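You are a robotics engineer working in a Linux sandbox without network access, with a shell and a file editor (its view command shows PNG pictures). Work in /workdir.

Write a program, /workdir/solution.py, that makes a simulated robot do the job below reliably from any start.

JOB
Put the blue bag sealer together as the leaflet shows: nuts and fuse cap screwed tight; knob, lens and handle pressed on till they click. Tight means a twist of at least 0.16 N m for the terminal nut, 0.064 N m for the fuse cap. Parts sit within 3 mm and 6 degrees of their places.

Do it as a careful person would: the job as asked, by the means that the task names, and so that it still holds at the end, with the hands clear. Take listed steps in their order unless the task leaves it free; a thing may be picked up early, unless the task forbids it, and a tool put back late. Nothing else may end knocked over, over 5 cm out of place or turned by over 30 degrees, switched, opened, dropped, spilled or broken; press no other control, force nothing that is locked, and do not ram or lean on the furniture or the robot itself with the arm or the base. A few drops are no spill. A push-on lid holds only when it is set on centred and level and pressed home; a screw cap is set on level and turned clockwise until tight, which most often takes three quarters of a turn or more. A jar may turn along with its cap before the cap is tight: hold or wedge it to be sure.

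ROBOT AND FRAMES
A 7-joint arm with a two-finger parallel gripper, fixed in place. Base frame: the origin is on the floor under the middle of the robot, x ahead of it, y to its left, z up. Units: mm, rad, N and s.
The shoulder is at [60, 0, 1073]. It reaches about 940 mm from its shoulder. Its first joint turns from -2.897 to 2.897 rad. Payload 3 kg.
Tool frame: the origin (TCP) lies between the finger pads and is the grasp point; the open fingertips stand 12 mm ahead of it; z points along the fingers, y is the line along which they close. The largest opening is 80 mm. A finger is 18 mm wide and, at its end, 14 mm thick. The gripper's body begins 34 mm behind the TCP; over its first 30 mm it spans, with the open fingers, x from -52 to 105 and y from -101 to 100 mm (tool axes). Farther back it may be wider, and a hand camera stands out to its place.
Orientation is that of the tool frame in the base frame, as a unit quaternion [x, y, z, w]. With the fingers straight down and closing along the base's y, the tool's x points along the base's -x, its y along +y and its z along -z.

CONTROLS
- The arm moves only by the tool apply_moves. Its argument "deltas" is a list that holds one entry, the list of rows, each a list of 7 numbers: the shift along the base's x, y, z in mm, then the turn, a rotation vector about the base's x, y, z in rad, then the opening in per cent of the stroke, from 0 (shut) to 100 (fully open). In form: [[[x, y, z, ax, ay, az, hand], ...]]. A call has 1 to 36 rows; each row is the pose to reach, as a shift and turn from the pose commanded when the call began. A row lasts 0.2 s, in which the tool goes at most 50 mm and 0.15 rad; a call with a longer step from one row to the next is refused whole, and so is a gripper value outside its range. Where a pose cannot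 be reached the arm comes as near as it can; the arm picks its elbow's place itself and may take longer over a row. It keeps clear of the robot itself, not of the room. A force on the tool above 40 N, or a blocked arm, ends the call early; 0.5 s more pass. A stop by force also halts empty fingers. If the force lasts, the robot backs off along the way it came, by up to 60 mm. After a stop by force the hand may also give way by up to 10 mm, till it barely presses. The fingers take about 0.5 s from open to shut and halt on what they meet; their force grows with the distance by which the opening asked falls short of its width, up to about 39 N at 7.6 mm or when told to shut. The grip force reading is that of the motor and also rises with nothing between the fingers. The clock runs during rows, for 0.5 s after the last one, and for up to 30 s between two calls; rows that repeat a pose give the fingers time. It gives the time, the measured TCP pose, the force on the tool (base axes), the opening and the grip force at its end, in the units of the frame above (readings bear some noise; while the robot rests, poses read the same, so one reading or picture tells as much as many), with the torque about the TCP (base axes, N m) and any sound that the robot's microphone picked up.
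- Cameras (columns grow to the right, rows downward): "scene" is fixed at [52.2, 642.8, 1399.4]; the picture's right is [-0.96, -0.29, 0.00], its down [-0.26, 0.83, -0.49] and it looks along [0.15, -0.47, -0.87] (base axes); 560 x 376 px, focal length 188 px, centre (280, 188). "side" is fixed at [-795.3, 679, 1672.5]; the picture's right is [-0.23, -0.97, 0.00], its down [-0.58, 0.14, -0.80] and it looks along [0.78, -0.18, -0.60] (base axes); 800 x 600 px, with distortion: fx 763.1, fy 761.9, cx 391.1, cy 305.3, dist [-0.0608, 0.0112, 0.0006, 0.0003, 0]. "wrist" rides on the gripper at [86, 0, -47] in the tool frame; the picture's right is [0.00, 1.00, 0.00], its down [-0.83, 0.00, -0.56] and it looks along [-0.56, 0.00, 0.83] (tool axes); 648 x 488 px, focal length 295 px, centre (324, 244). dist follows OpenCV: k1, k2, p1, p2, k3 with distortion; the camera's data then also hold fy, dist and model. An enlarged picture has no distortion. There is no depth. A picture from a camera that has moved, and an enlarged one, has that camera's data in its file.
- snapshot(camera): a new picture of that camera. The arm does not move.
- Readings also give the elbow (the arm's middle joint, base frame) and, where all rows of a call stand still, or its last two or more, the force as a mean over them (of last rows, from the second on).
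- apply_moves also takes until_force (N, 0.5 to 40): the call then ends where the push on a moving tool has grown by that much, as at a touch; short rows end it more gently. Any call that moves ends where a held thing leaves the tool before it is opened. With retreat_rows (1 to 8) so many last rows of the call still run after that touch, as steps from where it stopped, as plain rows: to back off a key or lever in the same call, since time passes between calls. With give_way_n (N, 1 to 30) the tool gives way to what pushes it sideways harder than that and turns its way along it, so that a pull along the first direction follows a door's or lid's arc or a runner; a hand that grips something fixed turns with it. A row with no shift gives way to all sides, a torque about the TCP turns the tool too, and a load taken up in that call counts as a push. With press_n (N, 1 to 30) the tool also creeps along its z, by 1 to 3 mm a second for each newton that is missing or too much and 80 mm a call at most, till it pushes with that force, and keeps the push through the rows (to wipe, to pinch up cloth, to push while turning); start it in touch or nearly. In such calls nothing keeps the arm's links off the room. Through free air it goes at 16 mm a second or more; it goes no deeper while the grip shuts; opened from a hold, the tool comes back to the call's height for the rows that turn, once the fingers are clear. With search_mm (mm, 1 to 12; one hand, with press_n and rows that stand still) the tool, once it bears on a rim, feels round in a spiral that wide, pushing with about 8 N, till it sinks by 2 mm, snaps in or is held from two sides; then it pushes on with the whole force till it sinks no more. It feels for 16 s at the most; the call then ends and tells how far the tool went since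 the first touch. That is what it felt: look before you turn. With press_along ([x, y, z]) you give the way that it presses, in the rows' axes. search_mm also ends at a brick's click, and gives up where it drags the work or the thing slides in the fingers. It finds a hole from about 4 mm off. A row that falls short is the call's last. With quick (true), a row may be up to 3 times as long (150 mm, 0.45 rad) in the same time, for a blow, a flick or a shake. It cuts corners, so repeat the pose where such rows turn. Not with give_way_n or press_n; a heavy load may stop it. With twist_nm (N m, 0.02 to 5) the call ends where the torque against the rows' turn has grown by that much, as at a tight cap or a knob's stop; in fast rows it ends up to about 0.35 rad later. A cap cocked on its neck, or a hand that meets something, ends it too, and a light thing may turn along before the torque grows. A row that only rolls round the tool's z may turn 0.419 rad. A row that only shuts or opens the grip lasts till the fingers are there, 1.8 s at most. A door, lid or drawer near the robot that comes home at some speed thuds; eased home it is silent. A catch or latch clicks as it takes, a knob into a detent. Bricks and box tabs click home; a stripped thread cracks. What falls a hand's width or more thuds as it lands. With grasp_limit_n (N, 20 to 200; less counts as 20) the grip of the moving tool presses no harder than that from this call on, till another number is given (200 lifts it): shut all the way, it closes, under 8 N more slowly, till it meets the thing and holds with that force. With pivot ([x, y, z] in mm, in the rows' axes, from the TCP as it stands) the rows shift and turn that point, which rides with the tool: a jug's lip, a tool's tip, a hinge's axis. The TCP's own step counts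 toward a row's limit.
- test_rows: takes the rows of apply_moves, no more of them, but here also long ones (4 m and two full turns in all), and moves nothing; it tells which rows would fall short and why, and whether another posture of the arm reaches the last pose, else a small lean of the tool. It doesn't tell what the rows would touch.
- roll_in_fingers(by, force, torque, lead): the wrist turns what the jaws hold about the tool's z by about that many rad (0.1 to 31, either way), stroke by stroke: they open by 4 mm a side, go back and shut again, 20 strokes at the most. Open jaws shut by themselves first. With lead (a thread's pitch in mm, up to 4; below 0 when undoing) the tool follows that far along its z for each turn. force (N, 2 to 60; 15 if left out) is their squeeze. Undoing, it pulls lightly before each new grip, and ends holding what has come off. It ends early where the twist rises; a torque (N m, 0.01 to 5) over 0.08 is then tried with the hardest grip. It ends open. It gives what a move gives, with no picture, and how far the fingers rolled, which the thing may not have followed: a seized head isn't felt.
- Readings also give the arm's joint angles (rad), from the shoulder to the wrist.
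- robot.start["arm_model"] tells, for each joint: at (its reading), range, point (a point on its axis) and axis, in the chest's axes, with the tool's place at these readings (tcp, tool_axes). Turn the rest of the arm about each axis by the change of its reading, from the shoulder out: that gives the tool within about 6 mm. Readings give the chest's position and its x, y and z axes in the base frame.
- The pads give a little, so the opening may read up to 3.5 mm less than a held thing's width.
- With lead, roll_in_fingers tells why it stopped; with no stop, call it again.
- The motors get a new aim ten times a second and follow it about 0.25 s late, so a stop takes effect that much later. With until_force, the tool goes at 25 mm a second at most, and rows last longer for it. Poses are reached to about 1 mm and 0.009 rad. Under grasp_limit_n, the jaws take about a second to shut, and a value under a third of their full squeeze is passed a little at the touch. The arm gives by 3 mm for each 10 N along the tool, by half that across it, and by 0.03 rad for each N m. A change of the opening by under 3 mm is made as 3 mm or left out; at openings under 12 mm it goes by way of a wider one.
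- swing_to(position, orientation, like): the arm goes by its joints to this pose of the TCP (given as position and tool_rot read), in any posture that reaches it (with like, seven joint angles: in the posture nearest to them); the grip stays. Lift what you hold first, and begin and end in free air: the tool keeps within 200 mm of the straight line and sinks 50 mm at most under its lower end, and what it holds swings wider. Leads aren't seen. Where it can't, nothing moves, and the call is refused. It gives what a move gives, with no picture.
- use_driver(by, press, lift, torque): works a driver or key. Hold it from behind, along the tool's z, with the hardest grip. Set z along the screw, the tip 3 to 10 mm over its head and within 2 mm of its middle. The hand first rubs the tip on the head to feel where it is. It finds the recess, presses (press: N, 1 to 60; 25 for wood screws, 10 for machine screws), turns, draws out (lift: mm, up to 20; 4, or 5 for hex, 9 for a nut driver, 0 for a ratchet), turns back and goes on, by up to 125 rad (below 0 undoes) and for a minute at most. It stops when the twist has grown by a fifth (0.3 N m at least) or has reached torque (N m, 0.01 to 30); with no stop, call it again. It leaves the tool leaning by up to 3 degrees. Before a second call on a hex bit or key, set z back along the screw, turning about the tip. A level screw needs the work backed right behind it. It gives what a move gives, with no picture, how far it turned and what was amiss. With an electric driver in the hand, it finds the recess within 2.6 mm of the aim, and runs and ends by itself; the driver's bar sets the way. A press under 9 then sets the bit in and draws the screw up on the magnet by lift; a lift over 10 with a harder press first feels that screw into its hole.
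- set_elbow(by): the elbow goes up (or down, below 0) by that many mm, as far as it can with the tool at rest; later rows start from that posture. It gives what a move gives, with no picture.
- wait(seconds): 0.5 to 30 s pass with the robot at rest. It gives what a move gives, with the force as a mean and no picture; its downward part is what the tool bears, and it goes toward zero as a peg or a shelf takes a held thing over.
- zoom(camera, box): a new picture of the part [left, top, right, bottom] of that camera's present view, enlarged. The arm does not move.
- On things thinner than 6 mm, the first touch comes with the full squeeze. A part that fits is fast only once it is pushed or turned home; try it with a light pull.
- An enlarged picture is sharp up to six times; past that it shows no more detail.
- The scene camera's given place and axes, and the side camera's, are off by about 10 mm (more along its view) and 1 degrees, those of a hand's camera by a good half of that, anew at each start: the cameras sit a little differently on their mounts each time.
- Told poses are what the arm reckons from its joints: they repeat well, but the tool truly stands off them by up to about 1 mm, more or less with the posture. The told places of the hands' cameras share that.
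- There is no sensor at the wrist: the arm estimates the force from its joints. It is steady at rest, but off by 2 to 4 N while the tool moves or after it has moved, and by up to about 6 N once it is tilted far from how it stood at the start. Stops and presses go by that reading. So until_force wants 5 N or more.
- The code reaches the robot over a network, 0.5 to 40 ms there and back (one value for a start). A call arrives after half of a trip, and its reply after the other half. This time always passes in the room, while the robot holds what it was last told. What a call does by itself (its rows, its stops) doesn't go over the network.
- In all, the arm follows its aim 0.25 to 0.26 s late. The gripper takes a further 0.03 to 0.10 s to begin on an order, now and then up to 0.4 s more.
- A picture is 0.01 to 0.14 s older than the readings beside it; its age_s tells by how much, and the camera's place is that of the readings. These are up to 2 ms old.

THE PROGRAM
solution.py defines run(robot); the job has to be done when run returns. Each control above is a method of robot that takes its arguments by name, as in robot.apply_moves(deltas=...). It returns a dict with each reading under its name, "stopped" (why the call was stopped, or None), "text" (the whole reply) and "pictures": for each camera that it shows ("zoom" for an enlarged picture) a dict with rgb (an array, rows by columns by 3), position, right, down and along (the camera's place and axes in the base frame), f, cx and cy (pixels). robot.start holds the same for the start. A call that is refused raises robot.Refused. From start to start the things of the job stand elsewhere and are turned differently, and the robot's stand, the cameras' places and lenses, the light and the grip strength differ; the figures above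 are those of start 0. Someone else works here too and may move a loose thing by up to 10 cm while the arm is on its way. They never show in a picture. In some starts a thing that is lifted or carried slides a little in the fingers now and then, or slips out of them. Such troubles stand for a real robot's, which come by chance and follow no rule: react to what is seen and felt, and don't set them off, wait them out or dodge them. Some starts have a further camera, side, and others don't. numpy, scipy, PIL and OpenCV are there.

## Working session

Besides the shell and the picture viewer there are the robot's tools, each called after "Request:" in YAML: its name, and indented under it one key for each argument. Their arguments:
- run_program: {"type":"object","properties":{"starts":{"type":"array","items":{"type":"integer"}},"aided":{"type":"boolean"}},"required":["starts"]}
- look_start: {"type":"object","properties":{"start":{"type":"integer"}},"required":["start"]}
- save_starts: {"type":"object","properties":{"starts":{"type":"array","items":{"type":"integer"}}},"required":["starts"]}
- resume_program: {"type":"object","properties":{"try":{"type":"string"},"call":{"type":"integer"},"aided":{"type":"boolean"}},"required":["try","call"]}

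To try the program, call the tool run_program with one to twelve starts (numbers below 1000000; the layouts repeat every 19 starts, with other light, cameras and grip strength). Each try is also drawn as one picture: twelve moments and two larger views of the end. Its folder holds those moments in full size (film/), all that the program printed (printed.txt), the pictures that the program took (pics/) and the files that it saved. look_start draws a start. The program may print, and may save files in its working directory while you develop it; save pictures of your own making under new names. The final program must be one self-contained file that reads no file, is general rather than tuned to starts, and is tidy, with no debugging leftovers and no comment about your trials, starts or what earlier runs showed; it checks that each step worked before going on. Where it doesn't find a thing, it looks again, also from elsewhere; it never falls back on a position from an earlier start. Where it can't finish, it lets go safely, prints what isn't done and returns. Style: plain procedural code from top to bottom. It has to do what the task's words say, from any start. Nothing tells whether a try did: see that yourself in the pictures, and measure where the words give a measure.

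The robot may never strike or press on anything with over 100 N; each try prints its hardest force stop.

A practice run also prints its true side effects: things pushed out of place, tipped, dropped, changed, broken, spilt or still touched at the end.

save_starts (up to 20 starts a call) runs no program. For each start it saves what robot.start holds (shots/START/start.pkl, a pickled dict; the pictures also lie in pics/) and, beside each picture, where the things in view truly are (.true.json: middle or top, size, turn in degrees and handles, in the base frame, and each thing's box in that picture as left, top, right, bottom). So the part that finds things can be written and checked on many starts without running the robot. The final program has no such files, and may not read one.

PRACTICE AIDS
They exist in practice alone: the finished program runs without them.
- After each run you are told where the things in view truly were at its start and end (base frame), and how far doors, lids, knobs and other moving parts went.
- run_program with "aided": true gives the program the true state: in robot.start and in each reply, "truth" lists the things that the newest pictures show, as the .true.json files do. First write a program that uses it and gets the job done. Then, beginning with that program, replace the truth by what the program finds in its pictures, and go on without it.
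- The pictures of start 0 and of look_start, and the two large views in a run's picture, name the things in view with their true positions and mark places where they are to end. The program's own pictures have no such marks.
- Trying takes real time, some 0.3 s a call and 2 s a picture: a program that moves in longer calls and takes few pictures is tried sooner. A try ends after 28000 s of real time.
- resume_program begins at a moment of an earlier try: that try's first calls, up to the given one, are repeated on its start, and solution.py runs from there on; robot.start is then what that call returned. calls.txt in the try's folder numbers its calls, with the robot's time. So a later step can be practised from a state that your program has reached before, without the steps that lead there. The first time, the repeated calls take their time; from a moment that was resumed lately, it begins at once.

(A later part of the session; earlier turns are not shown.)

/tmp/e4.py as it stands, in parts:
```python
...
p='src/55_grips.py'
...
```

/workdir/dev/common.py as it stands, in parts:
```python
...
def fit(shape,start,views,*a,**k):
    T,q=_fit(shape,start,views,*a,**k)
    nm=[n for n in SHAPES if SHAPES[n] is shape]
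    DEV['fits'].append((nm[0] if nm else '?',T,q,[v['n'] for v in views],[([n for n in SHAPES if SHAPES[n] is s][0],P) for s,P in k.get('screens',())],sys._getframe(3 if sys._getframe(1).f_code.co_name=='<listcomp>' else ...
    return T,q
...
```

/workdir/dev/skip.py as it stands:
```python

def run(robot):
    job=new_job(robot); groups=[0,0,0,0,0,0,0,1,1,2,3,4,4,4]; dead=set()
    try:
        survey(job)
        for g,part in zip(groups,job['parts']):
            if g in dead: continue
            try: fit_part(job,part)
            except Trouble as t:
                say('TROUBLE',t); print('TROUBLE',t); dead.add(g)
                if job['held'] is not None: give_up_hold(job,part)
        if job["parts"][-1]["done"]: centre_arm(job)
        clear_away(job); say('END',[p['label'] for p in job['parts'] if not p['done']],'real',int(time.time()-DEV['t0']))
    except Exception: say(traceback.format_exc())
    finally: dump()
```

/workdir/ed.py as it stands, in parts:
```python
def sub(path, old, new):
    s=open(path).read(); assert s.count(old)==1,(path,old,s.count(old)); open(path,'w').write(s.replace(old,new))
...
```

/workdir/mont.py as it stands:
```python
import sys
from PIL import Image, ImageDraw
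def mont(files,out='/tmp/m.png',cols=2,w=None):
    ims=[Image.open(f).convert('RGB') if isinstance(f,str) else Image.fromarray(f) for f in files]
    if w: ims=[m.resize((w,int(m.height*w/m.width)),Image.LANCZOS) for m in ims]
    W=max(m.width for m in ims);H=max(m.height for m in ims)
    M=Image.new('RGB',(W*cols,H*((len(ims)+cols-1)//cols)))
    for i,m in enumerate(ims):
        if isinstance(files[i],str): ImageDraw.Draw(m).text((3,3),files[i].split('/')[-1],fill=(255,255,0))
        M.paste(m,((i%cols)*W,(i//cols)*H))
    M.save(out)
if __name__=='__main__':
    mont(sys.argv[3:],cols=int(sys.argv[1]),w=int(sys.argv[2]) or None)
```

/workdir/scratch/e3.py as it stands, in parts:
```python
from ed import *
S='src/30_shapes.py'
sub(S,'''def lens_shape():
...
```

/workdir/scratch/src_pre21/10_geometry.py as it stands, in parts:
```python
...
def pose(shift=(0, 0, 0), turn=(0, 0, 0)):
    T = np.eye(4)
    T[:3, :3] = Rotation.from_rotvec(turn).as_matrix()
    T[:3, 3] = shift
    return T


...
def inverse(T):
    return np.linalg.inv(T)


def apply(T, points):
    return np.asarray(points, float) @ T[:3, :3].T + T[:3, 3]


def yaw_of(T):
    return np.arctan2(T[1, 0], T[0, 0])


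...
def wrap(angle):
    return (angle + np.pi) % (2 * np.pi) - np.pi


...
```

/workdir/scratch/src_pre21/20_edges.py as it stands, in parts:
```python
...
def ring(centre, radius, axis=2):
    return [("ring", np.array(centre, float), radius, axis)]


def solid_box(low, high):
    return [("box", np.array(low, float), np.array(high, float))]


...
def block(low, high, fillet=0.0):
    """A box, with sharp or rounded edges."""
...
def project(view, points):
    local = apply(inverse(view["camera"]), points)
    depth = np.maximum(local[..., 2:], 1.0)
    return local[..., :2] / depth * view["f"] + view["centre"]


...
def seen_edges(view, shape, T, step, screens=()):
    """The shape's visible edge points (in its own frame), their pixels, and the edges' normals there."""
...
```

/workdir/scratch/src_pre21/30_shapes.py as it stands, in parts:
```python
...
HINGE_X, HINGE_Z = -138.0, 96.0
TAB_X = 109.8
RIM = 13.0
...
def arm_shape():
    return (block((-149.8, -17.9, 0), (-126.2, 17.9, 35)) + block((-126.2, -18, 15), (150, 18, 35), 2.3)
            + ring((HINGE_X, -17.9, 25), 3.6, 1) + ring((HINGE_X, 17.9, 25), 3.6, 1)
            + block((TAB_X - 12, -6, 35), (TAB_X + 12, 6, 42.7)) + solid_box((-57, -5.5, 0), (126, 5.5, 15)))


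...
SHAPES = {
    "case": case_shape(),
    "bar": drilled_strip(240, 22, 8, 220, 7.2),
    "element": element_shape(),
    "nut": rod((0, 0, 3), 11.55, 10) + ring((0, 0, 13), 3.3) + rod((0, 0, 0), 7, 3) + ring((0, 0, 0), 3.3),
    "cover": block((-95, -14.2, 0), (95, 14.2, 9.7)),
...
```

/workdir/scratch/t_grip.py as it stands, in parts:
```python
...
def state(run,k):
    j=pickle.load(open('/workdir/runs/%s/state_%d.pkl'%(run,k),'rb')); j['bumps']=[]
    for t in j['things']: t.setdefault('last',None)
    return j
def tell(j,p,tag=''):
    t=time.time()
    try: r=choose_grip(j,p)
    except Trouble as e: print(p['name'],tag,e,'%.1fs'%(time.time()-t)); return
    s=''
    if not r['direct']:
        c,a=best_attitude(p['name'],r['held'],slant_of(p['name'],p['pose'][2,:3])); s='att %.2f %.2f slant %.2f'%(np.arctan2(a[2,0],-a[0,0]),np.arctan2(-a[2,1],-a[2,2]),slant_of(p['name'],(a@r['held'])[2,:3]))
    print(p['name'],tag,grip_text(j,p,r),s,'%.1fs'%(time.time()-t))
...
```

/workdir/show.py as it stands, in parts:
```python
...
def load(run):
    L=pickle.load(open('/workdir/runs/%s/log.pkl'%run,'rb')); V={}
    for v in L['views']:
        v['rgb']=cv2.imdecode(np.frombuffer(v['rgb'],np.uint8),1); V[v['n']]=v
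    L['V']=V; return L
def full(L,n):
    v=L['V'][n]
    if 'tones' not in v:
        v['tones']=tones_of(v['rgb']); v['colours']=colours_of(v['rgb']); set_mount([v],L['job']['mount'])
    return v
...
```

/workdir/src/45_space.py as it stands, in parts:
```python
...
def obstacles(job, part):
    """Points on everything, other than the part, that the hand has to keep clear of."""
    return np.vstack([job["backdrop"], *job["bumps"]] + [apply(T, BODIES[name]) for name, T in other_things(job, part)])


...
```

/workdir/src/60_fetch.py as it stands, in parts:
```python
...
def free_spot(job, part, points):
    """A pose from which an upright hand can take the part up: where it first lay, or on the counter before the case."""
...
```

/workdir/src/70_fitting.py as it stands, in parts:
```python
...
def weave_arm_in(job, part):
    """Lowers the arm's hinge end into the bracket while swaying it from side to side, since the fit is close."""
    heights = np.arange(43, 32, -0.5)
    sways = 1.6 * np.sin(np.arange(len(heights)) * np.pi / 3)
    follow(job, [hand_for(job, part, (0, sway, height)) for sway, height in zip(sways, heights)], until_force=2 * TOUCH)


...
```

```bash
cd /workdir; cat > scratch/t_spot.py <<'E'
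exec(open('/workdir/scratch/t_grip.py').read().split("if __name__")[0])
seen=set()
for f in sorted(glob.glob('/workdir/runs/02[0-3]_*/state_11.pkl'))[::-1]:
    run=f.split('/')[-2]; lay=int(run.split('start')[1])%19
    if lay in seen: continue
    j=state(run,11); p=j['parts'][11]
    if p['pose'] is None: continue
    seen.add(lay); j['counter']=j['case']; p['home']=p['pose']
    print(run,lay,apply(inverse(j['case']),p['pose'][:3,3])); tell(j,p)
    t=time.time(); T=free_spot(j,p,obstacles(j,p)); 
    if abs(wrap(yaw_of(T)-yaw_of(p['pose'])))>1.6: T=T@pose(turn=(0,0,np.pi))
    p['pose']=T; tell(j,p,'   -> %s %.1fs'%(apply(inverse(j['case']),T[:3,3]),time.time()-t))
E
./py scratch/t_spot.py; cat > scratch/t_tab.py <<'E'
import sys; sys.argv=['']
exec(open('/workdir/show.py').read().split("if __name__")[0])
out=[]
for run,n in (('023_start7',398),('023_start42',404),('023_start10',473),('023_start7',455)):
    L=load(run); 
    n=min(L['V'],key=lambda m:abs(m-n)+1000*(not any(f[0]=='arm' and f[3][-1]==m for f in L['fits'])))
    v=full(L,n); F=[f for f in L['fits'] if f[3][-1]==n and f[0]=='arm'][-1]
    c=project(v,apply(F[1],(TAB_X,0,40))); x0,y0=int(max(0,c[0]-100)),int(max(0,min(c[1]-75,488-150))); s=3.2
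    im=cv2.resize(v['rgb'][y0:y0+150,x0:x0+200],None,fx=s,fy=s,interpolation=cv2.INTER_CUBIC)
    for q in (seen_edges(v,SHAPES['arm'],F[1],1.0)['pixels']+.5-(x0,y0))*s: cv2.circle(im,(int(q[0]),int(q[1])),1,(0,255,0),-1)
    out.append(im)
mont(out,cols=2)
E
./py scratch/t_tab.py
```

```text
023_start7 7 [  45.9 -141.3    0.1]
arm  [20.  0. 31.] !! REGRASP cost 42 lean/roll -0.00 0.22 pitch -0.00 head -2.99 swing 0.0 gap 10.8 low 11.3 att -0.00 -0.00 slant 0.00 0.2s
arm    -> [  -0. -157.    0.] 0.3s [20.  0. 31.] direct cost 2 lean/roll -0.00 0.00 pitch -0.00 head -3.14 swing 0.0 gap 7.0 low 19.1  0.0s
023_start53 15 [ -22.8 -127.9    0.3]
arm  [30.  0. 31.] !! REGRASP cost 42 lean/roll -0.00 0.22 pitch 0.00 head -2.97 swing 0.0 gap 5.0 low 11.5 att -0.00 -0.00 slant 0.00 0.3s
arm    -> [   0. -157.    0.] 0.3s [20.  0. 31.] direct cost 2 lean/roll -0.00 0.00 pitch 0.00 head 3.14 swing 0.0 gap 7.1 low 19.1  0.0s
023_start51 13 [  20.3 -117.7    0.4]
arm  [20.  0. 31.] !! REGRASP cost 43 lean/roll -0.00 -0.22 pitch 0.00 head -0.18 swing 0.0 gap 6.2 low 11.7 att -0.00 -0.00 slant 0.00 0.3s
arm    -> [  -0. -157.    0.] 0.2s [20.  0. 31.] direct cost 3 lean/roll -0.00 0.00 pitch -0.00 head -0.00 swing 0.0 gap 8.8 low 19.1  0.0s
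023_start5 5 [  -8.4 -141.9    0.2]
arm  [10.  0. 31.] direct cost 6 lean/roll 0.00 0.00 pitch -0.00 head -3.00 swing 0.0 gap 1.1 low 19.0  0.0s
arm    -> [   0. -157.    0.] 0.2s [20.  0. 31.] direct cost 2 lean/roll -0.00 0.00 pitch -0.00 head 3.14 swing 0.0 gap 7.3 low 18.7  0.0s
023_start47 9 [ -13.6 -130.9   -0.2]
arm  [20.  0. 31.] !! REGRASP cost 41 lean/roll -0.00 0.22 pitch 0.00 head 2.93 swing 0.0 gap 10.3 low 11.3 att -0.00 -0.00 slant 0.00 0.3s
arm    -> [   0. -157.    0.] 0.3s [20.  0. 31.] direct cost 2 lean/roll -0.00 0.00 pitch 0.00 head 3.14 swing 0.0 gap 7.1 low 19.2  0.0s
023_start46 8 [  19.9 -127.4   -0.2]
arm  [20.  0. 31.] !! REGRASP cost 42 lean/roll -0.00 0.22 pitch 0.00 head -3.05 swing 0.0 gap 7.1 low 11.0 att -0.00 -0.00 slant 0.00 0.3s
arm    -> [  -0. -157.    0.] 0.2s [20.  0. 31.] direct cost 2 lean/roll -0.00 0.00 pitch 0.00 head 3.14 swing 0.0 gap 7.1 low 19.0  0.0s
023_start44 6 [  18.4 -107.9    0.2]
arm  [20.  0. 31.] !! REGRASP cost 42 lean/roll -0.00 0.22 pitch -0.00 head -3.07 swing 0.0 gap 3.1 low 11.1 att -0.00 -0.00 slant 0.00 0.3s
arm    -> [  -0. -157.    0.] 0.3s [20.  0. 31.] direct cost 2 lean/roll -0.00 0.00 pitch -0.00 head 3.14 swing 0.0 gap 7.1 low 18.6  0.0s
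023_start42 4 [  -0.2 -130.    -0.5]
arm  [20.  0. 31.] !! REGRASP cost 41 lean/roll -0.00 0.22 pitch 0.00 head 3.04 swing 0.0 gap 8.8 low 10.2 att -0.00 -0.00 slant 0.00 0.3s
arm    -> [   0. -157.    0.] 0.3s [20.  0. 31.] direct cost 2 lean/roll -0.00 0.00 pitch 0.00 head -3.14 swing 0.0 gap 7.5 low 18.3  0.0s
023_start41 3 [ -44.3 -132.5   -0.2]
arm  [30.  0. 31.] !! REGRASP cost 42 lean/roll -0.00 0.22 pitch 0.00 head 3.04 swing 0.0 gap 9.0 low 11.1 att -0.00 -0.00 slant 0.00 0.3s
arm    -> [  -0. -157.   -0.] 0.2s [20.  0. 31.] direct cost 2 lean/roll -0.00 0.00 pitch 0.00 head 3.14 swing 0.0 gap 7.1 low 19.0  0.0s
023_start40 2 [  11.2 -121.9   -0. ]
arm  [20.  0. 31.] !! REGRASP cost 41 lean/roll -0.00 0.22 pitch 0.00 head 2.98 swing 0.0 gap 7.3 low 11.2 att -0.00 -0.00 slant 0.00 0.3s
arm    -> [   0. -157.    0.] 0.3s [20.  0. 31.] direct cost 2 lean/roll -0.00 0.00 pitch 0.00 head 3.14 swing 0.0 gap 7.2 low 19.0  0.0s
023_start14 14 [ -19.  -118.5   -0.4]
arm  [20.  0. 31.] !! REGRASP cost 42 lean/roll -0.00 0.22 pitch 0.00 head -3.02 swing 0.0 gap 4.0 low 11.0 att -0.00 -0.00 slant 0.00 0.3s
arm    -> [  -0. -157.    0.] 0.3s [20.  0. 31.] direct cost 2 lean/roll -0.00 0.00 pitch -0.00 head -3.14 swing 0.0 gap 7.1 low 19.2  0.0s
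023_start10 10 [ -11.5 -144.4    0.2]
arm  [20.  0. 31.] direct cost 21 lean/roll -0.00 0.00 pitch -0.00 head 2.85 swing 0.0 gap 3.2 low 19.0  0.0s
arm    -> [  -0. -157.    0.] 0.2s [20.  0. 31.] direct cost 3 lean/roll -0.00 0.00 pitch -0.00 head 0.00 swing 0.0 gap 8.5 low 18.7  0.0s
022_start16 16 [ -31.2 -146.6   -0.1]
arm  [20.  0. 31.] direct cost 5 lean/roll 0.00 0.00 pitch 0.00 head 3.13 swing 0.0 gap 1.5 low 19.1  0.0s
arm    -> [ -31.2 -146.6   -0.1] 0.2s [20.  0. 31.] direct cost 5 lean/roll 0.00 0.00 pitch 0.00 head 3.13 swing 0.0 gap 1.5 low 19.1  0.0s
022_start12 12 [  21.3 -106.4    0.4]
arm  [20.  0. 31.] !! REGRASP cost 43 lean/roll -0.00 -0.22 pitch 0.00 head 0.08 swing 0.0 gap 3.3 low 11.4 att -0.00 -0.00 slant 0.00 0.3s
arm    -> [   0. -157.    0.] 0.3s [20.  0. 31.] direct cost 3 lean/roll -0.00 0.00 pitch -0.00 head 0.00 swing 0.0 gap 8.8 low 18.8  0.0s
022_start11 11 [  11.3 -117.     0. ]
arm  [20.  0. 31.] !! REGRASP cost 41 lean/roll -0.00 0.22 pitch 0.00 head 3.13 swing 0.0 gap 5.6 low 11.1 att -0.00 -0.00 slant 0.00 0.3s
arm    -> [  -0. -157.    0.] 0.3s [20.  0. 31.] direct cost 2 lean/roll -0.00 0.00 pitch 0.00 head -3.14 swing 0.0 gap 7.3 low 18.8  0.0s
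022_start1 1 [  11.1 -132.8    0.1]
arm  [20.  0. 31.] !! REGRASP cost 41 lean/roll -0.00 0.22 pitch -0.00 head 3.08 swing 0.0 gap 9.3 low 11.3 att -0.00 -0.00 slant 0.00 0.2s
arm    -> [   0. -157.    0.] 0.2s [20.  0. 31.] direct cost 2 lean/roll -0.00 0.00 pitch 0.00 head 3.14 swing 0.0 gap 7.1 low 19.0  0.0s
020_start18 18 [ -49.  -110.5   -0.8]
arm  [30.  0. 31.] !! REGRASP cost 42 lean/roll -0.00 0.22 pitch -0.00 head 3.02 swing 0.0 gap 3.0 low 10.3 att -0.00 -0.00 slant 0.00 0.3s
arm    -> [   0. -157.    0.] 0.2s [20.  0. 31.] direct cost 2 lean/roll -0.00 0.00 pitch -0.00 head 3.14 swing 0.0 gap 7.1 low 18.7  0.0s
```

View /tmp/m.png

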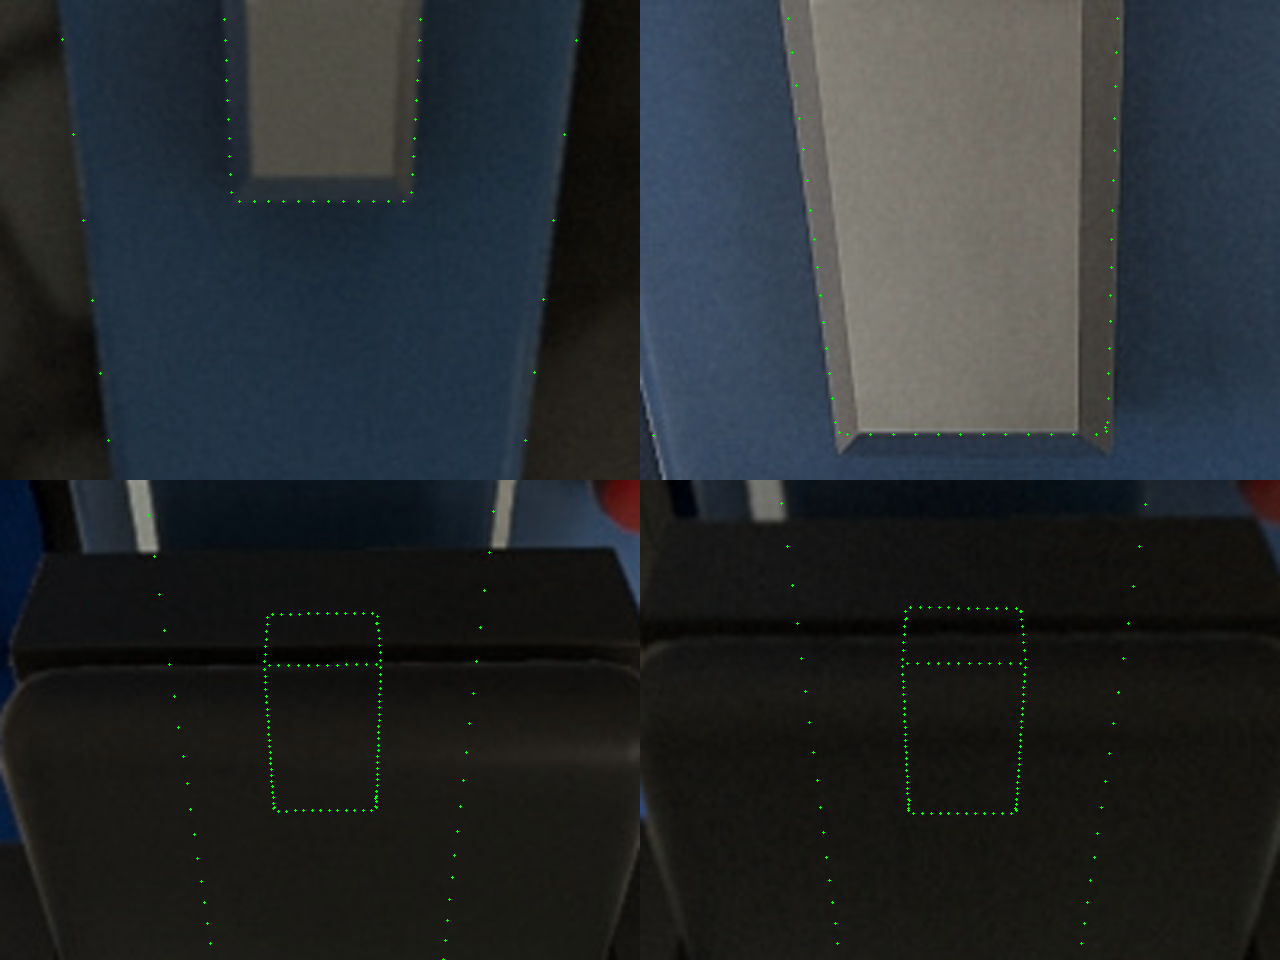

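```bash
cd /workdir; cat > scratch/t_tab2.py <<'E'
import sys; sys.argv=['']
exec(open('/workdir/show.py').read().split("if __name__")[0])
np.set_printoptions(suppress=True,precision=2,linewidth=200)
def shp(ins,top,sh):
    return (block((-149.8, -17.9, 0), (-126.2, 17.9, 35)) + block((-126.2, -18, 15), (150, 18, 35), 2.3)
            + ring((HINGE_X, -17.9, 25), 3.6, 1) + ring((HINGE_X, 17.9, 25), 3.6, 1)
            + block((TAB_X - 12, -6, 35), (TAB_X + 12, 6, sh)) + block((TAB_X-12+ins,-6+ins,40),(TAB_X+12-ins,6-ins,top)) + solid_box((-57, -5.5, 0), (126, 5.5, 15)))
D=[]
for run in ('023_start7','023_start42','023_start14','023_start53','023_start47','023_start44'):
    L=load(run)
    F=[f for f in L['fits'] if f[0]=='arm' and len(f[3])==2][0]
    V=[full(L,n) for n in F[3]]; D.append((V,F[1]))
    F=[f for f in L['fits'] if f[0]=='arm' and len(f[3])==1 and f[5]=='see_at_seat']
    if F: D.append(([full(L,F[-1][3][0])],F[-1][1]))
for sh,top in ((41.2,42.4),(41.8,43),(42.3,43.5),(42.8,44),(43.3,44.5),(41.8,44),(41,43)):
  for ins in (1.0,1.25,1.5):
    S=shp(ins,top,sh); print(sh,top,ins,'%.3f'%np.mean([fit(S,T,V,(2,2,0.3,.001,.001,.02),step=1.0)[1] for V,T in D]),end=' | ')
  print()
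print(np.mean([fit(SHAPES['arm'],T,V,(2,2,0.3,.001,.001,.02),step=1.0)[1] for V,T in D]))
E
./py scratch/t_tab2.py
```

```text
41.2 42.4 1.0 0.724 | 41.2 42.4 1.25 0.750 | 41.2 42.4 1.5 0.739 | 
41.8 43 1.0 0.723 | 41.8 43 1.25 0.745 | 41.8 43 1.5 0.743 | 
42.3 43.5 1.0 0.713 | 42.3 43.5 1.25 0.749 | 42.3 43.5 1.5 0.750 | 
42.8 44 1.0 0.708 | 42.8 44 1.25 0.751 | 42.8 44 1.5 0.752 | 
43.3 44.5 1.0 0.703 | 43.3 44.5 1.25 0.748 | 43.3 44.5 1.5 0.750 | 
41.8 44 1.0 0.719 | 41.8 44 1.25 0.746 | 41.8 44 1.5 0.742 | 
41 43 1.0 0.715 | 41 43 1.25 0.748 | 41 43 1.5 0.741 | 
0.7576332436668208
```

```bash
cd /workdir; python3 - <<'E'
import json,glob
f=sorted(glob.glob('shots/1/pics/*true.json')+glob.glob('shots/1/*true.json'))
for x in f:
    d=json.load(open(x)); d=d if isinstance(d,list) else d.get('things',d)
    for t in d:
        if 'arm' in t['name']: print(t)
E
```

```text
{'name': 'blue pressure arm', 'centre': [429.0, 342.0, 724.0], 'size': [300.0, 36.0, 45.0], 'yaw': -48.0, 'tilt': 0, 'foot_top_z': [702.0, 747.0], 'box': [155, 282, 238, 308]}
{'name': 'arm handle', 'centre': [694.0, 258.0, 716.0], 'size': [72.0, 46.0, 20.0], 'yaw': -42.0, 'tilt': 0, 'foot_top_z': [706.0, 725.0], 'box': [262, 277, 283, 290]}
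{'name': 'blue pressure arm', 'centre': [429.0, 342.0, 724.0], 'size': [300.0, 36.0, 45.0], 'yaw': -48.0, 'tilt': 0, 'foot_top_z': [702.0, 747.0], 'box': [198, 306, 269, 372]}
{'name': 'arm handle', 'centre': [694.0, 258.0, 716.0], 'size': [72.0, 46.0, 20.0], 'yaw': -42.0, 'tilt': 0, 'foot_top_z': [706.0, 725.0], 'box': [315, 350, 347, 377]}
{'name': 'blue pressure arm', 'centre': [429.0, 342.0, 724.0], 'size': [300.0, 36.0, 45.0], 'yaw': -48.0, 'tilt': 0, 'foot_top_z': [702.0, 747.0], 'box': [177, 121, 330, 269]}
{'name': 'arm handle', 'centre': [694.0, 258.0, 716.0], 'size': [72.0, 46.0, 20.0], 'yaw': -42.0, 'tilt': 0, 'foot_top_z': [706.0, 725.0], 'box': [207, 303, 246, 337]}
```

```bash
cd /workdir; python3 - <<'E'
s=open('scratch/t_tab2.py').read()
s=s[:s.index('for sh,top in')]+'''
def tab(ins,sh,hx,hy,tx):
    return (block((-149.8, -17.9, 0), (-126.2, 17.9, 35)) + block((-126.2, -18, 15), (150, 18, 35), 2.3)
            + ring((HINGE_X, -17.9, 25), 3.6, 1) + ring((HINGE_X, 17.9, 25), 3.6, 1)
            + block((tx - hx, -hy, 35), (tx + hx, hy, sh)) + block((tx-hx+ins,-hy+ins,40),(tx+hx-ins,hy-ins,45)) + solid_box((-57, -5.5, 0), (126, 5.5, 15)))
p=np.array([1.4,43.5,12,6,109.8])
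def sc(p): return np.mean([fit(tab(*p),T,V,(2,2,0.3,.001,.001,.02),step=1.0)[1] for V,T in D])
b=sc(p); print(p,b)
for it in range(3):
    for i,st in enumerate((.15,.5,.2,.15,.3)):
        for s in (st,-st):
            q=p.copy(); q[i]+=s; c=sc(q)
            if c>b: p,b=q,c; break
    print(p,b)
'''
open('scratch/t_tab3.py','w').write(s)
E
./py scratch/t_tab3.py
```

```text
[  1.4  43.5  12.    6.  109.8] 0.7513940667614017
[  1.55  43.5   12.     6.   110.1 ] 0.755727619811121
[  1.4  44.   12.    6.  110.1] 0.7579086622052248
[  1.4  44.   12.    6.  110.1] 0.7579086622052248
```

```bash
cd /workdir; cat > /tmp/e2.py <<'E'
from ed import *
P='src/30_shapes.py'
sub(P,'''            + block((TAB_X - 12, -6, 35), (TAB_X + 12, 6, 42.7)) + solid_box((-57, -5.5, 0), (126, 5.5, 15)))''','''            + block((TAB_X - 12, -6, 35), (TAB_X + 12, 6, 43.7)) + block((TAB_X - 10.6, -4.6, 42), (TAB_X + 10.6, 4.6, 45))
            + solid_box((-57, -5.5, 0), (126, 5.5, 15)))''')
sub(P,'TAB_X = 109.8','TAB_X = 110.0')
sub('src/70_fitting.py','sways = 1.6 * np.sin','sways = 2.0 * np.sin')
E
./py /tmp/e2.py; ./build.sh dev/common.py dev/skip.py
```

```text
(no output)
```

Request:
run_program:
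  starts: [41,44,51,40,55,56,58,68]
  aided: true

```text
start 41: the program ran to its end; ended at 1188 s after 462 calls; force stops 0; side effects: none; picture: runs/024_start41/film.png
truly, at the start (base frame, mm): blue sealer case middle [489.0, 492.0, 757.0], turned -46.0 degrees; insulating bar middle [129.0, 640.0, 718.0], turned -44.0 degrees; heating element middle [158.0, 670.0, 715.0], turned -44.0 degrees; clamp rail middle [219.0, 733.0, 718.0], turned -44.0 degrees; clamp rail middle [247.0, 762.0, 718.0], turned -44.0 degrees; strip cover middle [189.0, 702.0, 719.0], turned -44.0 degrees; blue pressure arm middle [360.0, 430.0, 724.0], turned -52.0 degrees; hinge pin middle [740.0, 228.0, 720.0], turned -46.0 degrees; terminal nut middle [560.0, 229.0, 712.0], turned -46.0 degrees; terminal nut middle [690.0, 183.0, 712.0], turned -23.0 degrees; fuse cap middle [602.0, 300.0, 719.0], turned 146.0 degrees; timer knob middle [640.0, 212.0, 714.0], turned 114.0 degrees; lamp lens middle [503.0, 243.0, 709.0], turned -147.0 degrees; arm handle middle [675.0, 307.0, 716.0], turned -46.0 degrees; strip tray middle [187.0, 700.0, 708.0], turned -44.0 degrees
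truly, at the end (base frame, mm): blue sealer case middle [485.0, 491.0, 757.0], turned -46.0 degrees; insulating bar middle [518.0, 474.0, 766.0], turned -46.0 degrees; heating element middle [517.0, 474.0, 771.0], turned -46.0 degrees; clamp rail middle [502.0, 458.0, 766.0], turned -46.0 degrees; clamp rail middle [533.0, 488.0, 766.0], turned -46.0 degrees; strip cover middle [516.0, 474.0, 768.0], turned -46.0 degrees; blue pressure arm middle [493.0, 499.0, 795.0], turned -46.0 degrees; hinge pin middle [396.0, 597.0, 797.0], turned -46.0 degrees; terminal nut middle [594.0, 395.0, 778.0], turned -105.0 degrees; terminal nut middle [441.0, 553.0, 778.0], turned -82.0 degrees; fuse cap middle [417.0, 509.0, 784.0], turned 56.0 degrees; timer knob middle [483.0, 441.0, 773.0], turned 83.0 degrees; lamp lens middle [538.0, 383.0, 771.0], turned 122.0 degrees; arm handle middle [569.0, 420.0, 817.0], turned -46.0 degrees; bag sealer leaflet middle [777.0, 456.0, 841.0], turned -46.0 degrees; knob tray middle [659.0, 234.0, 712.0], turned -46.0 degrees

start 44: the program ran to its end; ended at 1251 s after 501 calls; force stops 0; side effects: none; picture: runs/024_start44/film.png
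truly, at the start (base frame, mm): blue sealer case middle [436.0, 500.0, 757.0], turned -46.0 degrees; insulating bar middle [88.0, 685.0, 718.0], turned -43.0 degrees; heating element middle [117.0, 715.0, 715.0], turned -43.0 degrees; clamp rail middle [177.0, 779.0, 718.0], turned -43.0 degrees; clamp rail middle [204.0, 808.0, 718.0], turned -43.0 degrees; strip cover middle [147.0, 747.0, 719.0], turned -43.0 degrees; ceramic fuse middle [631.0, 162.0, 722.0], turned -39.0 degrees; blue pressure arm middle [370.0, 412.0, 724.0], turned -43.0 degrees; hinge pin middle [709.0, 259.0, 720.0], turned -39.0 degrees; terminal nut middle [677.0, 192.0, 712.0], turned 92.0 degrees; terminal nut middle [520.0, 176.0, 708.0], turned -96.0 degrees; fuse cap middle [570.0, 286.0, 719.0], turned -39.0 degrees; timer knob middle [617.0, 248.0, 714.0], turned -39.0 degrees; lamp lens middle [660.0, 155.0, 713.0], turned 37.0 degrees; arm handle middle [651.0, 314.0, 716.0], turned 103.0 degrees; strip tray middle [145.0, 746.0, 708.0], turned -43.0 degrees
truly, at the end (base frame, mm): blue sealer case middle [437.0, 499.0, 757.0], turned -47.0 degrees; insulating bar middle [470.0, 482.0, 766.0], turned -47.0 degrees; heating element middle [470.0, 482.0, 771.0], turned -47.0 degrees; clamp rail middle [454.0, 467.0, 766.0], turned -47.0 degrees; clamp rail middle [485.0, 497.0, 766.0], turned -47.0 degrees; strip cover middle [469.0, 481.0, 768.0], turned -47.0 degrees; blue pressure arm middle [446.0, 508.0, 795.0], turned -46.0 degrees; hinge pin middle [349.0, 605.0, 797.0], turned -47.0 degrees; terminal nut middle [394.0, 562.0, 778.0], turned -25.0 degrees; terminal nut middle [545.0, 402.0, 778.0], turned -144.0 degrees; fuse cap middle [369.0, 518.0, 784.0], turned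 -70.0 degrees; timer knob middle [435.0, 449.0, 773.0], turned -68.0 degrees; lamp lens middle [489.0, 391.0, 771.0], turned -29.0 degrees; arm handle middle [522.0, 428.0, 817.0], turned 134.0 degrees; bag sealer leaflet middle [735.0, 495.0, 841.0], turned -45.0 degrees; knob tray middle [628.0, 254.0, 712.0], turned -39.0 degrees

start 51: the program ran to its end; ended at 1193 s after 483 calls; force stops 0; side effects: none; picture: runs/024_start51/film.png
truly, at the start (base frame, mm): blue sealer case middle [417.0, 418.0, 757.0], turned -43.0 degrees; insulating bar middle [70.0, 543.0, 718.0], turned -48.0 degrees; heating element middle [102.0, 571.0, 715.0], turned -48.0 degrees; clamp rail middle [167.0, 630.0, 718.0], turned -48.0 degrees; clamp rail middle [197.0, 656.0, 718.0], turned -48.0 degrees; strip cover middle [135.0, 600.0, 719.0], turned -48.0 degrees; ceramic fuse middle [579.0, 50.0, 722.0], turned -50.0 degrees; blue pressure arm middle [347.0, 319.0, 724.0], turned 126.0 degrees; hinge pin middle [674.0, 130.0, 720.0], turned -50.0 degrees; terminal nut middle [494.0, 142.0, 712.0], turned -50.0 degrees; terminal nut middle [513.0, 104.0, 712.0], turned 91.0 degrees; fuse cap middle [562.0, 166.0, 719.0], turned -20.0 degrees; timer knob middle [605.0, 129.0, 714.0], turned -74.0 degrees; lamp lens middle [627.0, 68.0, 713.0], turned -135.0 degrees; arm handle middle [614.0, 213.0, 716.0], turned -50.0 degrees; knob tray middle [594.0, 141.0, 712.0], turned -50.0 degrees
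truly, at the end (base frame, mm): blue sealer case middle [415.0, 418.0, 757.0], turned -43.0 degrees; insulating bar middle [448.0, 403.0, 766.0], turned -43.0 degrees; heating element middle [448.0, 403.0, 771.0], turned -43.0 degrees; clamp rail middle [434.0, 387.0, 766.0], turned -43.0 degrees; clamp rail middle [464.0, 419.0, 766.0], turned -44.0 degrees; strip cover middle [448.0, 403.0, 768.0], turned -43.0 degrees; blue pressure arm middle [423.0, 427.0, 795.0], turned -43.0 degrees; hinge pin middle [321.0, 520.0, 797.0], turned -43.0 degrees; terminal nut middle [529.0, 327.0, 778.0], turned -117.0 degrees; terminal nut middle [369.0, 478.0, 778.0], turned 48.0 degrees; fuse cap middle [347.0, 433.0, 784.0], turned -51.0 degrees; timer knob middle [416.0, 368.0, 773.0], turned -71.0 degrees; lamp lens middle [474.0, 313.0, 771.0], turned 165.0 degrees; arm handle middle [503.0, 352.0, 817.0], turned -44.0 degrees; bag sealer leaflet middle [711.0, 394.0, 841.0], turned -43.0 degrees; knob tray middle [594.0, 141.0, 712.0], turned -50.0 degrees

start 40: the program ran to its end; ended at 1253 s after 509 calls; force stops 0; side effects: none; picture: runs/024_start40/film.png
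truly, at the start (base frame, mm): blue sealer case middle [486.0, 357.0, 757.0], turned -44.0 degrees; insulating bar middle [127.0, 502.0, 718.0], turned -48.0 degrees; heating element middle [158.0, 530.0, 715.0], turned -48.0 degrees; clamp rail middle [224.0, 588.0, 718.0], turned -48.0 degrees; clamp rail middle [254.0, 614.0, 718.0], turned -48.0 degrees; strip cover middle [191.0, 559.0, 719.0], turned -48.0 degrees; ceramic fuse middle [665.0, -17.0, 722.0], turned -45.0 degrees; blue pressure arm middle [407.0, 261.0, 724.0], turned -54.0 degrees; hinge pin middle [753.0, 71.0, 720.0], turned -45.0 degrees; terminal nut middle [714.0, 105.0, 712.0], turned 157.0 degrees; terminal nut middle [639.0, 11.0, 712.0], turned -9.0 degrees; fuse cap middle [686.0, -39.0, 719.0], turned 148.0 degrees; timer knob middle [676.0, 62.0, 714.0], turned 13.0 degrees; lamp lens middle [628.0, 91.0, 713.0], turned 53.0 degrees; arm handle middle [673.0, 176.0, 716.0], turned -132.0 degrees; large serving basin middle [601.0, 618.0, 978.0], turned -43.0 degrees
truly, at the end (base frame, mm): blue sealer case middle [484.0, 356.0, 757.0], turned -44.0 degrees; insulating bar middle [518.0, 339.0, 766.0], turned -44.0 degrees; heating element middle [517.0, 340.0, 771.0], turned -44.0 degrees; clamp rail middle [503.0, 324.0, 766.0], turned -44.0 degrees; clamp rail middle [533.0, 355.0, 766.0], turned -44.0 degrees; strip cover middle [518.0, 339.0, 768.0], turned -45.0 degrees; ceramic fuse middle [416.0, 371.0, 778.0], turned -105.0 degrees; blue pressure arm middle [493.0, 365.0, 795.0], turned -44.0 degrees; hinge pin middle [392.0, 458.0, 797.0], turned -44.0 degrees; terminal nut middle [439.0, 416.0, 778.0], turned 99.0 degrees; terminal nut middle [597.0, 263.0, 778.0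], turned -83.0 degrees; fuse cap middle [416.0, 371.0, 784.0], turned 58.0 degrees; timer knob middle [485.0, 305.0, 773.0], turned -18.0 degrees; lamp lens middle [542.0, 250.0, 771.0], turned 23.0 degrees; arm handle middle [572.0, 288.0, 817.0], turned -44.0 degrees; bag sealer leaflet middle [779.0, 324.0, 841.0], turned -43.0 degrees

start 55: the program ran to its end; ended at 1803 s after 816 calls; force stops 0; side effects: none; picture: runs/024_start55/film.png
truly, at the start (base frame, mm): blue sealer case middle [529.0, 316.0, 757.0], turned -46.0 degrees; insulating bar middle [142.0, 471.0, 718.0], turned -50.0 degrees; heating element middle [174.0, 498.0, 715.0], turned -50.0 degrees; clamp rail middle [241.0, 555.0, 718.0], turned -50.0 degrees; clamp rail middle [272.0, 580.0, 718.0], turned -50.0 degrees; strip cover middle [207.0, 526.0, 719.0], turned -50.0 degrees; ceramic fuse middle [682.0, -39.0, 722.0], turned -45.0 degrees; blue pressure arm middle [405.0, 238.0, 724.0], turned -38.0 degrees; hinge pin middle [771.0, 49.0, 720.0], turned -45.0 degrees; terminal nut middle [590.0, 46.0, 712.0], turned -45.0 degrees; terminal nut middle [657.0, -57.0, 712.0], turned -68.0 degrees; fuse cap middle [608.0, 99.0, 719.0], turned 63.0 degrees; timer knob middle [677.0, 48.0, 714.0], turned -45.0 degrees; lamp lens middle [839.0, 42.0, 709.0], turned 127.0 degrees; arm handle middle [718.0, 107.0, 716.0], turned -94.0 degrees; knob tray middle [689.0, 53.0, 712.0], turned -45.0 degrees
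truly, at the end (base frame, mm): blue sealer case middle [321.0, 477.0, 757.0], turned -48.0 degrees; insulating bar middle [354.0, 459.0, 766.0], turned -48.0 degrees; heating element middle [354.0, 459.0, 771.0], turned -48.0 degrees; clamp rail middle [339.0, 445.0, 766.0], turned -48.0 degrees; clamp rail middle [369.0, 473.0, 766.0], turned -48.0 degrees; strip cover middle [354.0, 458.0, 768.0], turned -48.0 degrees; blue pressure arm middle [247.0, 392.0, 724.0], turned -48.0 degrees; hinge pin middle [511.0, 214.0, 712.0], turned -63.0 degrees; terminal nut middle [427.0, 377.0, 778.0], turned -106.0 degrees; terminal nut middle [280.0, 541.0, 778.0], turned -98.0 degrees; fuse cap middle [255.0, 498.0, 784.0], turned -30.0 degrees; timer knob middle [318.0, 427.0, 773.0], turned -76.0 degrees; arm handle middle [468.0, 283.0, 716.0], turned -98.0 degrees; knob tray middle [448.0, 223.0, 712.0], turned -49.0 degrees; broken biscuit middle [577.0, 566.0, 944.0], turned -45.0 degrees; strip tray middle [54.0, 644.0, 708.0], turned -42.0 degrees
TROUBLE the lamp lens does not sit right
TROUBLE the pressure arm does not sit right

start 56: the program ran to its end; ended at 1200 s after 490 calls; force stops 0; side effects: none; picture: runs/024_start56/film.png
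truly, at the start (base frame, mm): blue sealer case middle [528.0, -159.0, 757.0], turned -89.0 degrees; insulating bar middle [383.0, 239.0, 718.0], turned -95.0 degrees; heating element middle [425.0, 235.0, 715.0], turned -95.0 degrees; clamp rail middle [512.0, 228.0, 718.0], turned -95.0 degrees; clamp rail middle [552.0, 225.0, 718.0], turned -95.0 degrees; strip cover middle [469.0, 232.0, 719.0], turned -95.0 degrees; blue pressure arm middle [416.0, -112.0, 724.0], turned -96.0 degrees; hinge pin middle [518.0, -553.0, 720.0], turned -87.0 degrees; terminal nut middle [370.0, -488.0, 712.0], turned 54.0 degrees; terminal nut middle [450.0, -559.0, 712.0], turned 28.0 degrees; fuse cap middle [371.0, -427.0, 719.0], turned 164.0 degrees; timer knob middle [456.0, -501.0, 714.0], turned 130.0 degrees; lamp lens middle [360.0, -565.0, 713.0], turned -148.0 degrees; arm handle middle [520.0, -450.0, 716.0], turned -87.0 degrees; broken biscuit middle [759.0, -8.0, 944.0], turned -90.0 degrees; serving spoon middle [786.0, -48.0, 982.0], turned 41.0 degrees
truly, at the end (base frame, mm): blue sealer case middle [527.0, -158.0, 757.0], turned -90.0 degrees; insulating bar middle [539.0, -194.0, 766.0], turned -90.0 degrees; heating element middle [539.0, -194.0, 771.0], turned -90.0 degrees; clamp rail middle [517.0, -194.0, 766.0], turned -90.0 degrees; clamp rail middle [560.0, -193.0, 766.0], turned -90.0 degrees; strip cover middle [539.0, -193.0, 768.0], turned -90.0 degrees; blue pressure arm middle [539.0, -158.0, 795.0], turned -90.0 degrees; hinge pin middle [535.0, -20.0, 797.0], turned -90.0 degrees; terminal nut middle [540.0, -303.0, 778.0], turned 10.0 degrees; terminal nut middle [538.0, -83.0, 778.0], turned -29.0 degrees; fuse cap middle [490.0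, -99.0, 784.0], turned 134.0 degrees; timer knob middle [491.0, -194.0, 773.0], turned 101.0 degrees; lamp lens middle [491.0, -274.0, 771.0], turned -145.0 degrees; arm handle middle [539.0, -268.0, 817.0], turned -90.0 degrees; bag sealer leaflet middle [720.0, -370.0, 841.0], turned -90.0 degrees; knob tray middle [460.0, -496.0, 712.0], turned -87.0 degrees

start 58: the program ran to its end; ended at 1204 s after 503 calls; force stops 0; side effects: none; picture: runs/024_start58/film.png
truly, at the start (base frame, mm): blue sealer case middle [518.0, 445.0, 757.0], turned -45.0 degrees; insulating bar middle [171.0, 577.0, 718.0], turned -49.0 degrees; heating element middle [202.0, 604.0, 715.0], turned -49.0 degrees; clamp rail middle [269.0, 662.0, 718.0], turned -49.0 degrees; clamp rail middle [299.0, 688.0, 718.0], turned -49.0 degrees; strip cover middle [236.0, 633.0, 719.0], turned -49.0 degrees; ceramic fuse middle [681.0, 91.0, 722.0], turned -42.0 degrees; blue pressure arm middle [429.0, 342.0, 724.0], turned -48.0 degrees; hinge pin middle [764.0, 184.0, 720.0], turned -42.0 degrees; terminal nut middle [712.0, 104.0, 712.0], turned 72.0 degrees; terminal nut middle [652.0, 108.0, 712.0], turned 161.0 degrees; fuse cap middle [633.0, 231.0, 719.0], turned 14.0 degrees; timer knob middle [671.0, 178.0, 714.0], turned -42.0 degrees; lamp lens middle [820.0, 164.0, 709.0], turned 154.0 degrees; arm handle middle [693.0, 258.0, 716.0], turned -42.0 degrees; strip tray middle [234.0, 632.0, 708.0], turned -49.0 degrees
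truly, at the end (base frame, mm): blue sealer case middle [518.0, 444.0, 757.0], turned -45.0 degrees; insulating bar middle [552.0, 427.0, 766.0], turned -46.0 degrees; heating element middle [552.0, 428.0, 771.0], turned -45.0 degrees; clamp rail middle [567.0, 443.0, 766.0], turned -45.0 degrees; clamp rail middle [536.0, 412.0, 766.0], turned -46.0 degrees; strip cover middle [551.0, 429.0, 768.0], turned -46.0 degrees; blue pressure arm middle [527.0, 453.0, 795.0], turned -45.0 degrees; hinge pin middle [428.0, 549.0, 797.0], turned -44.0 degrees; terminal nut middle [628.0, 349.0, 778.0], turned 99.0 degrees; terminal nut middle [474.0, 506.0, 778.0], turned 53.0 degrees; fuse cap middle [450.0, 461.0, 784.0], turned -32.0 degrees; timer knob middle [517.0, 394.0, 773.0], turned -62.0 degrees; lamp lens middle [573.0, 337.0, 771.0], turned 70.0 degrees; arm handle middle [604.0, 374.0, 817.0], turned -45.0 degrees; bag sealer leaflet middle [810.0, 426.0, 841.0], turned -43.0 degrees; knob tray middle [684.0, 184.0, 712.0], turned -42.0 degrees

start 68: the program ran to its end; ended at 1150 s after 469 calls; force stops 0; side effects: none; picture: runs/024_start68/film.png
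truly, at the start (base frame, mm): blue sealer case middle [389.0, 399.0, 757.0], turned -41.0 degrees; insulating bar middle [65.0, 555.0, 718.0], turned -38.0 degrees; heating element middle [91.0, 588.0, 715.0], turned -38.0 degrees; clamp rail middle [145.0, 657.0, 718.0], turned -38.0 degrees; clamp rail middle [170.0, 688.0, 718.0], turned -38.0 degrees; strip cover middle [118.0, 622.0, 719.0], turned -38.0 degrees; ceramic fuse middle [559.0, 67.0, 722.0], turned -44.0 degrees; blue pressure arm middle [319.0, 302.0, 724.0], turned -42.0 degrees; hinge pin middle [647.0, 155.0, 720.0], turned -44.0 degrees; terminal nut middle [535.0, 203.0, 712.0], turned -83.0 degrees; terminal nut middle [509.0, 109.0, 712.0], turned -44.0 degrees; fuse cap middle [552.0, 127.0, 719.0], turned 29.0 degrees; timer knob middle [573.0, 169.0, 714.0], turned -125.0 degrees; lamp lens middle [621.0, 88.0, 713.0], turned -67.0 degrees; arm handle middle [579.0, 232.0, 716.0], turned -44.0 degrees; knob tray middle [566.0, 159.0, 712.0], turned -44.0 degrees
truly, at the end (base frame, mm): blue sealer case middle [384.0, 398.0, 757.0], turned -41.0 degrees; insulating bar middle [418.0, 385.0, 766.0], turned -42.0 degrees; heating element middle [418.0, 384.0, 771.0], turned -42.0 degrees; clamp rail middle [432.0, 400.0, 766.0], turned -41.0 degrees; clamp rail middle [404.0, 368.0, 766.0], turned -41.0 degrees; strip cover middle [418.0, 384.0, 768.0], turned -42.0 degrees; blue pressure arm middle [392.0, 407.0, 795.0], turned -41.0 degrees; hinge pin middle [287.0, 497.0, 797.0], turned -42.0 degrees; terminal nut middle [501.0, 311.0, 778.0], turned -141.0 degrees; terminal nut middle [336.0, 457.0, 778.0], turned -100.0 degrees; fuse cap middle [316.0, 411.0, 784.0], turned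 -2.0 degrees; timer knob middle [387.0, 348.0, 773.0], turned -155.0 degrees; lamp lens middle [447.0, 295.0, 771.0], turned -157.0 degrees; arm handle middle [474.0, 334.0, 817.0], turned -42.0 degrees; bag sealer leaflet middle [700.0, 389.0, 841.0], turned -45.0 degrees; knob tray middle [566.0, 158.0, 712.0], turned -45.0 degrees
```

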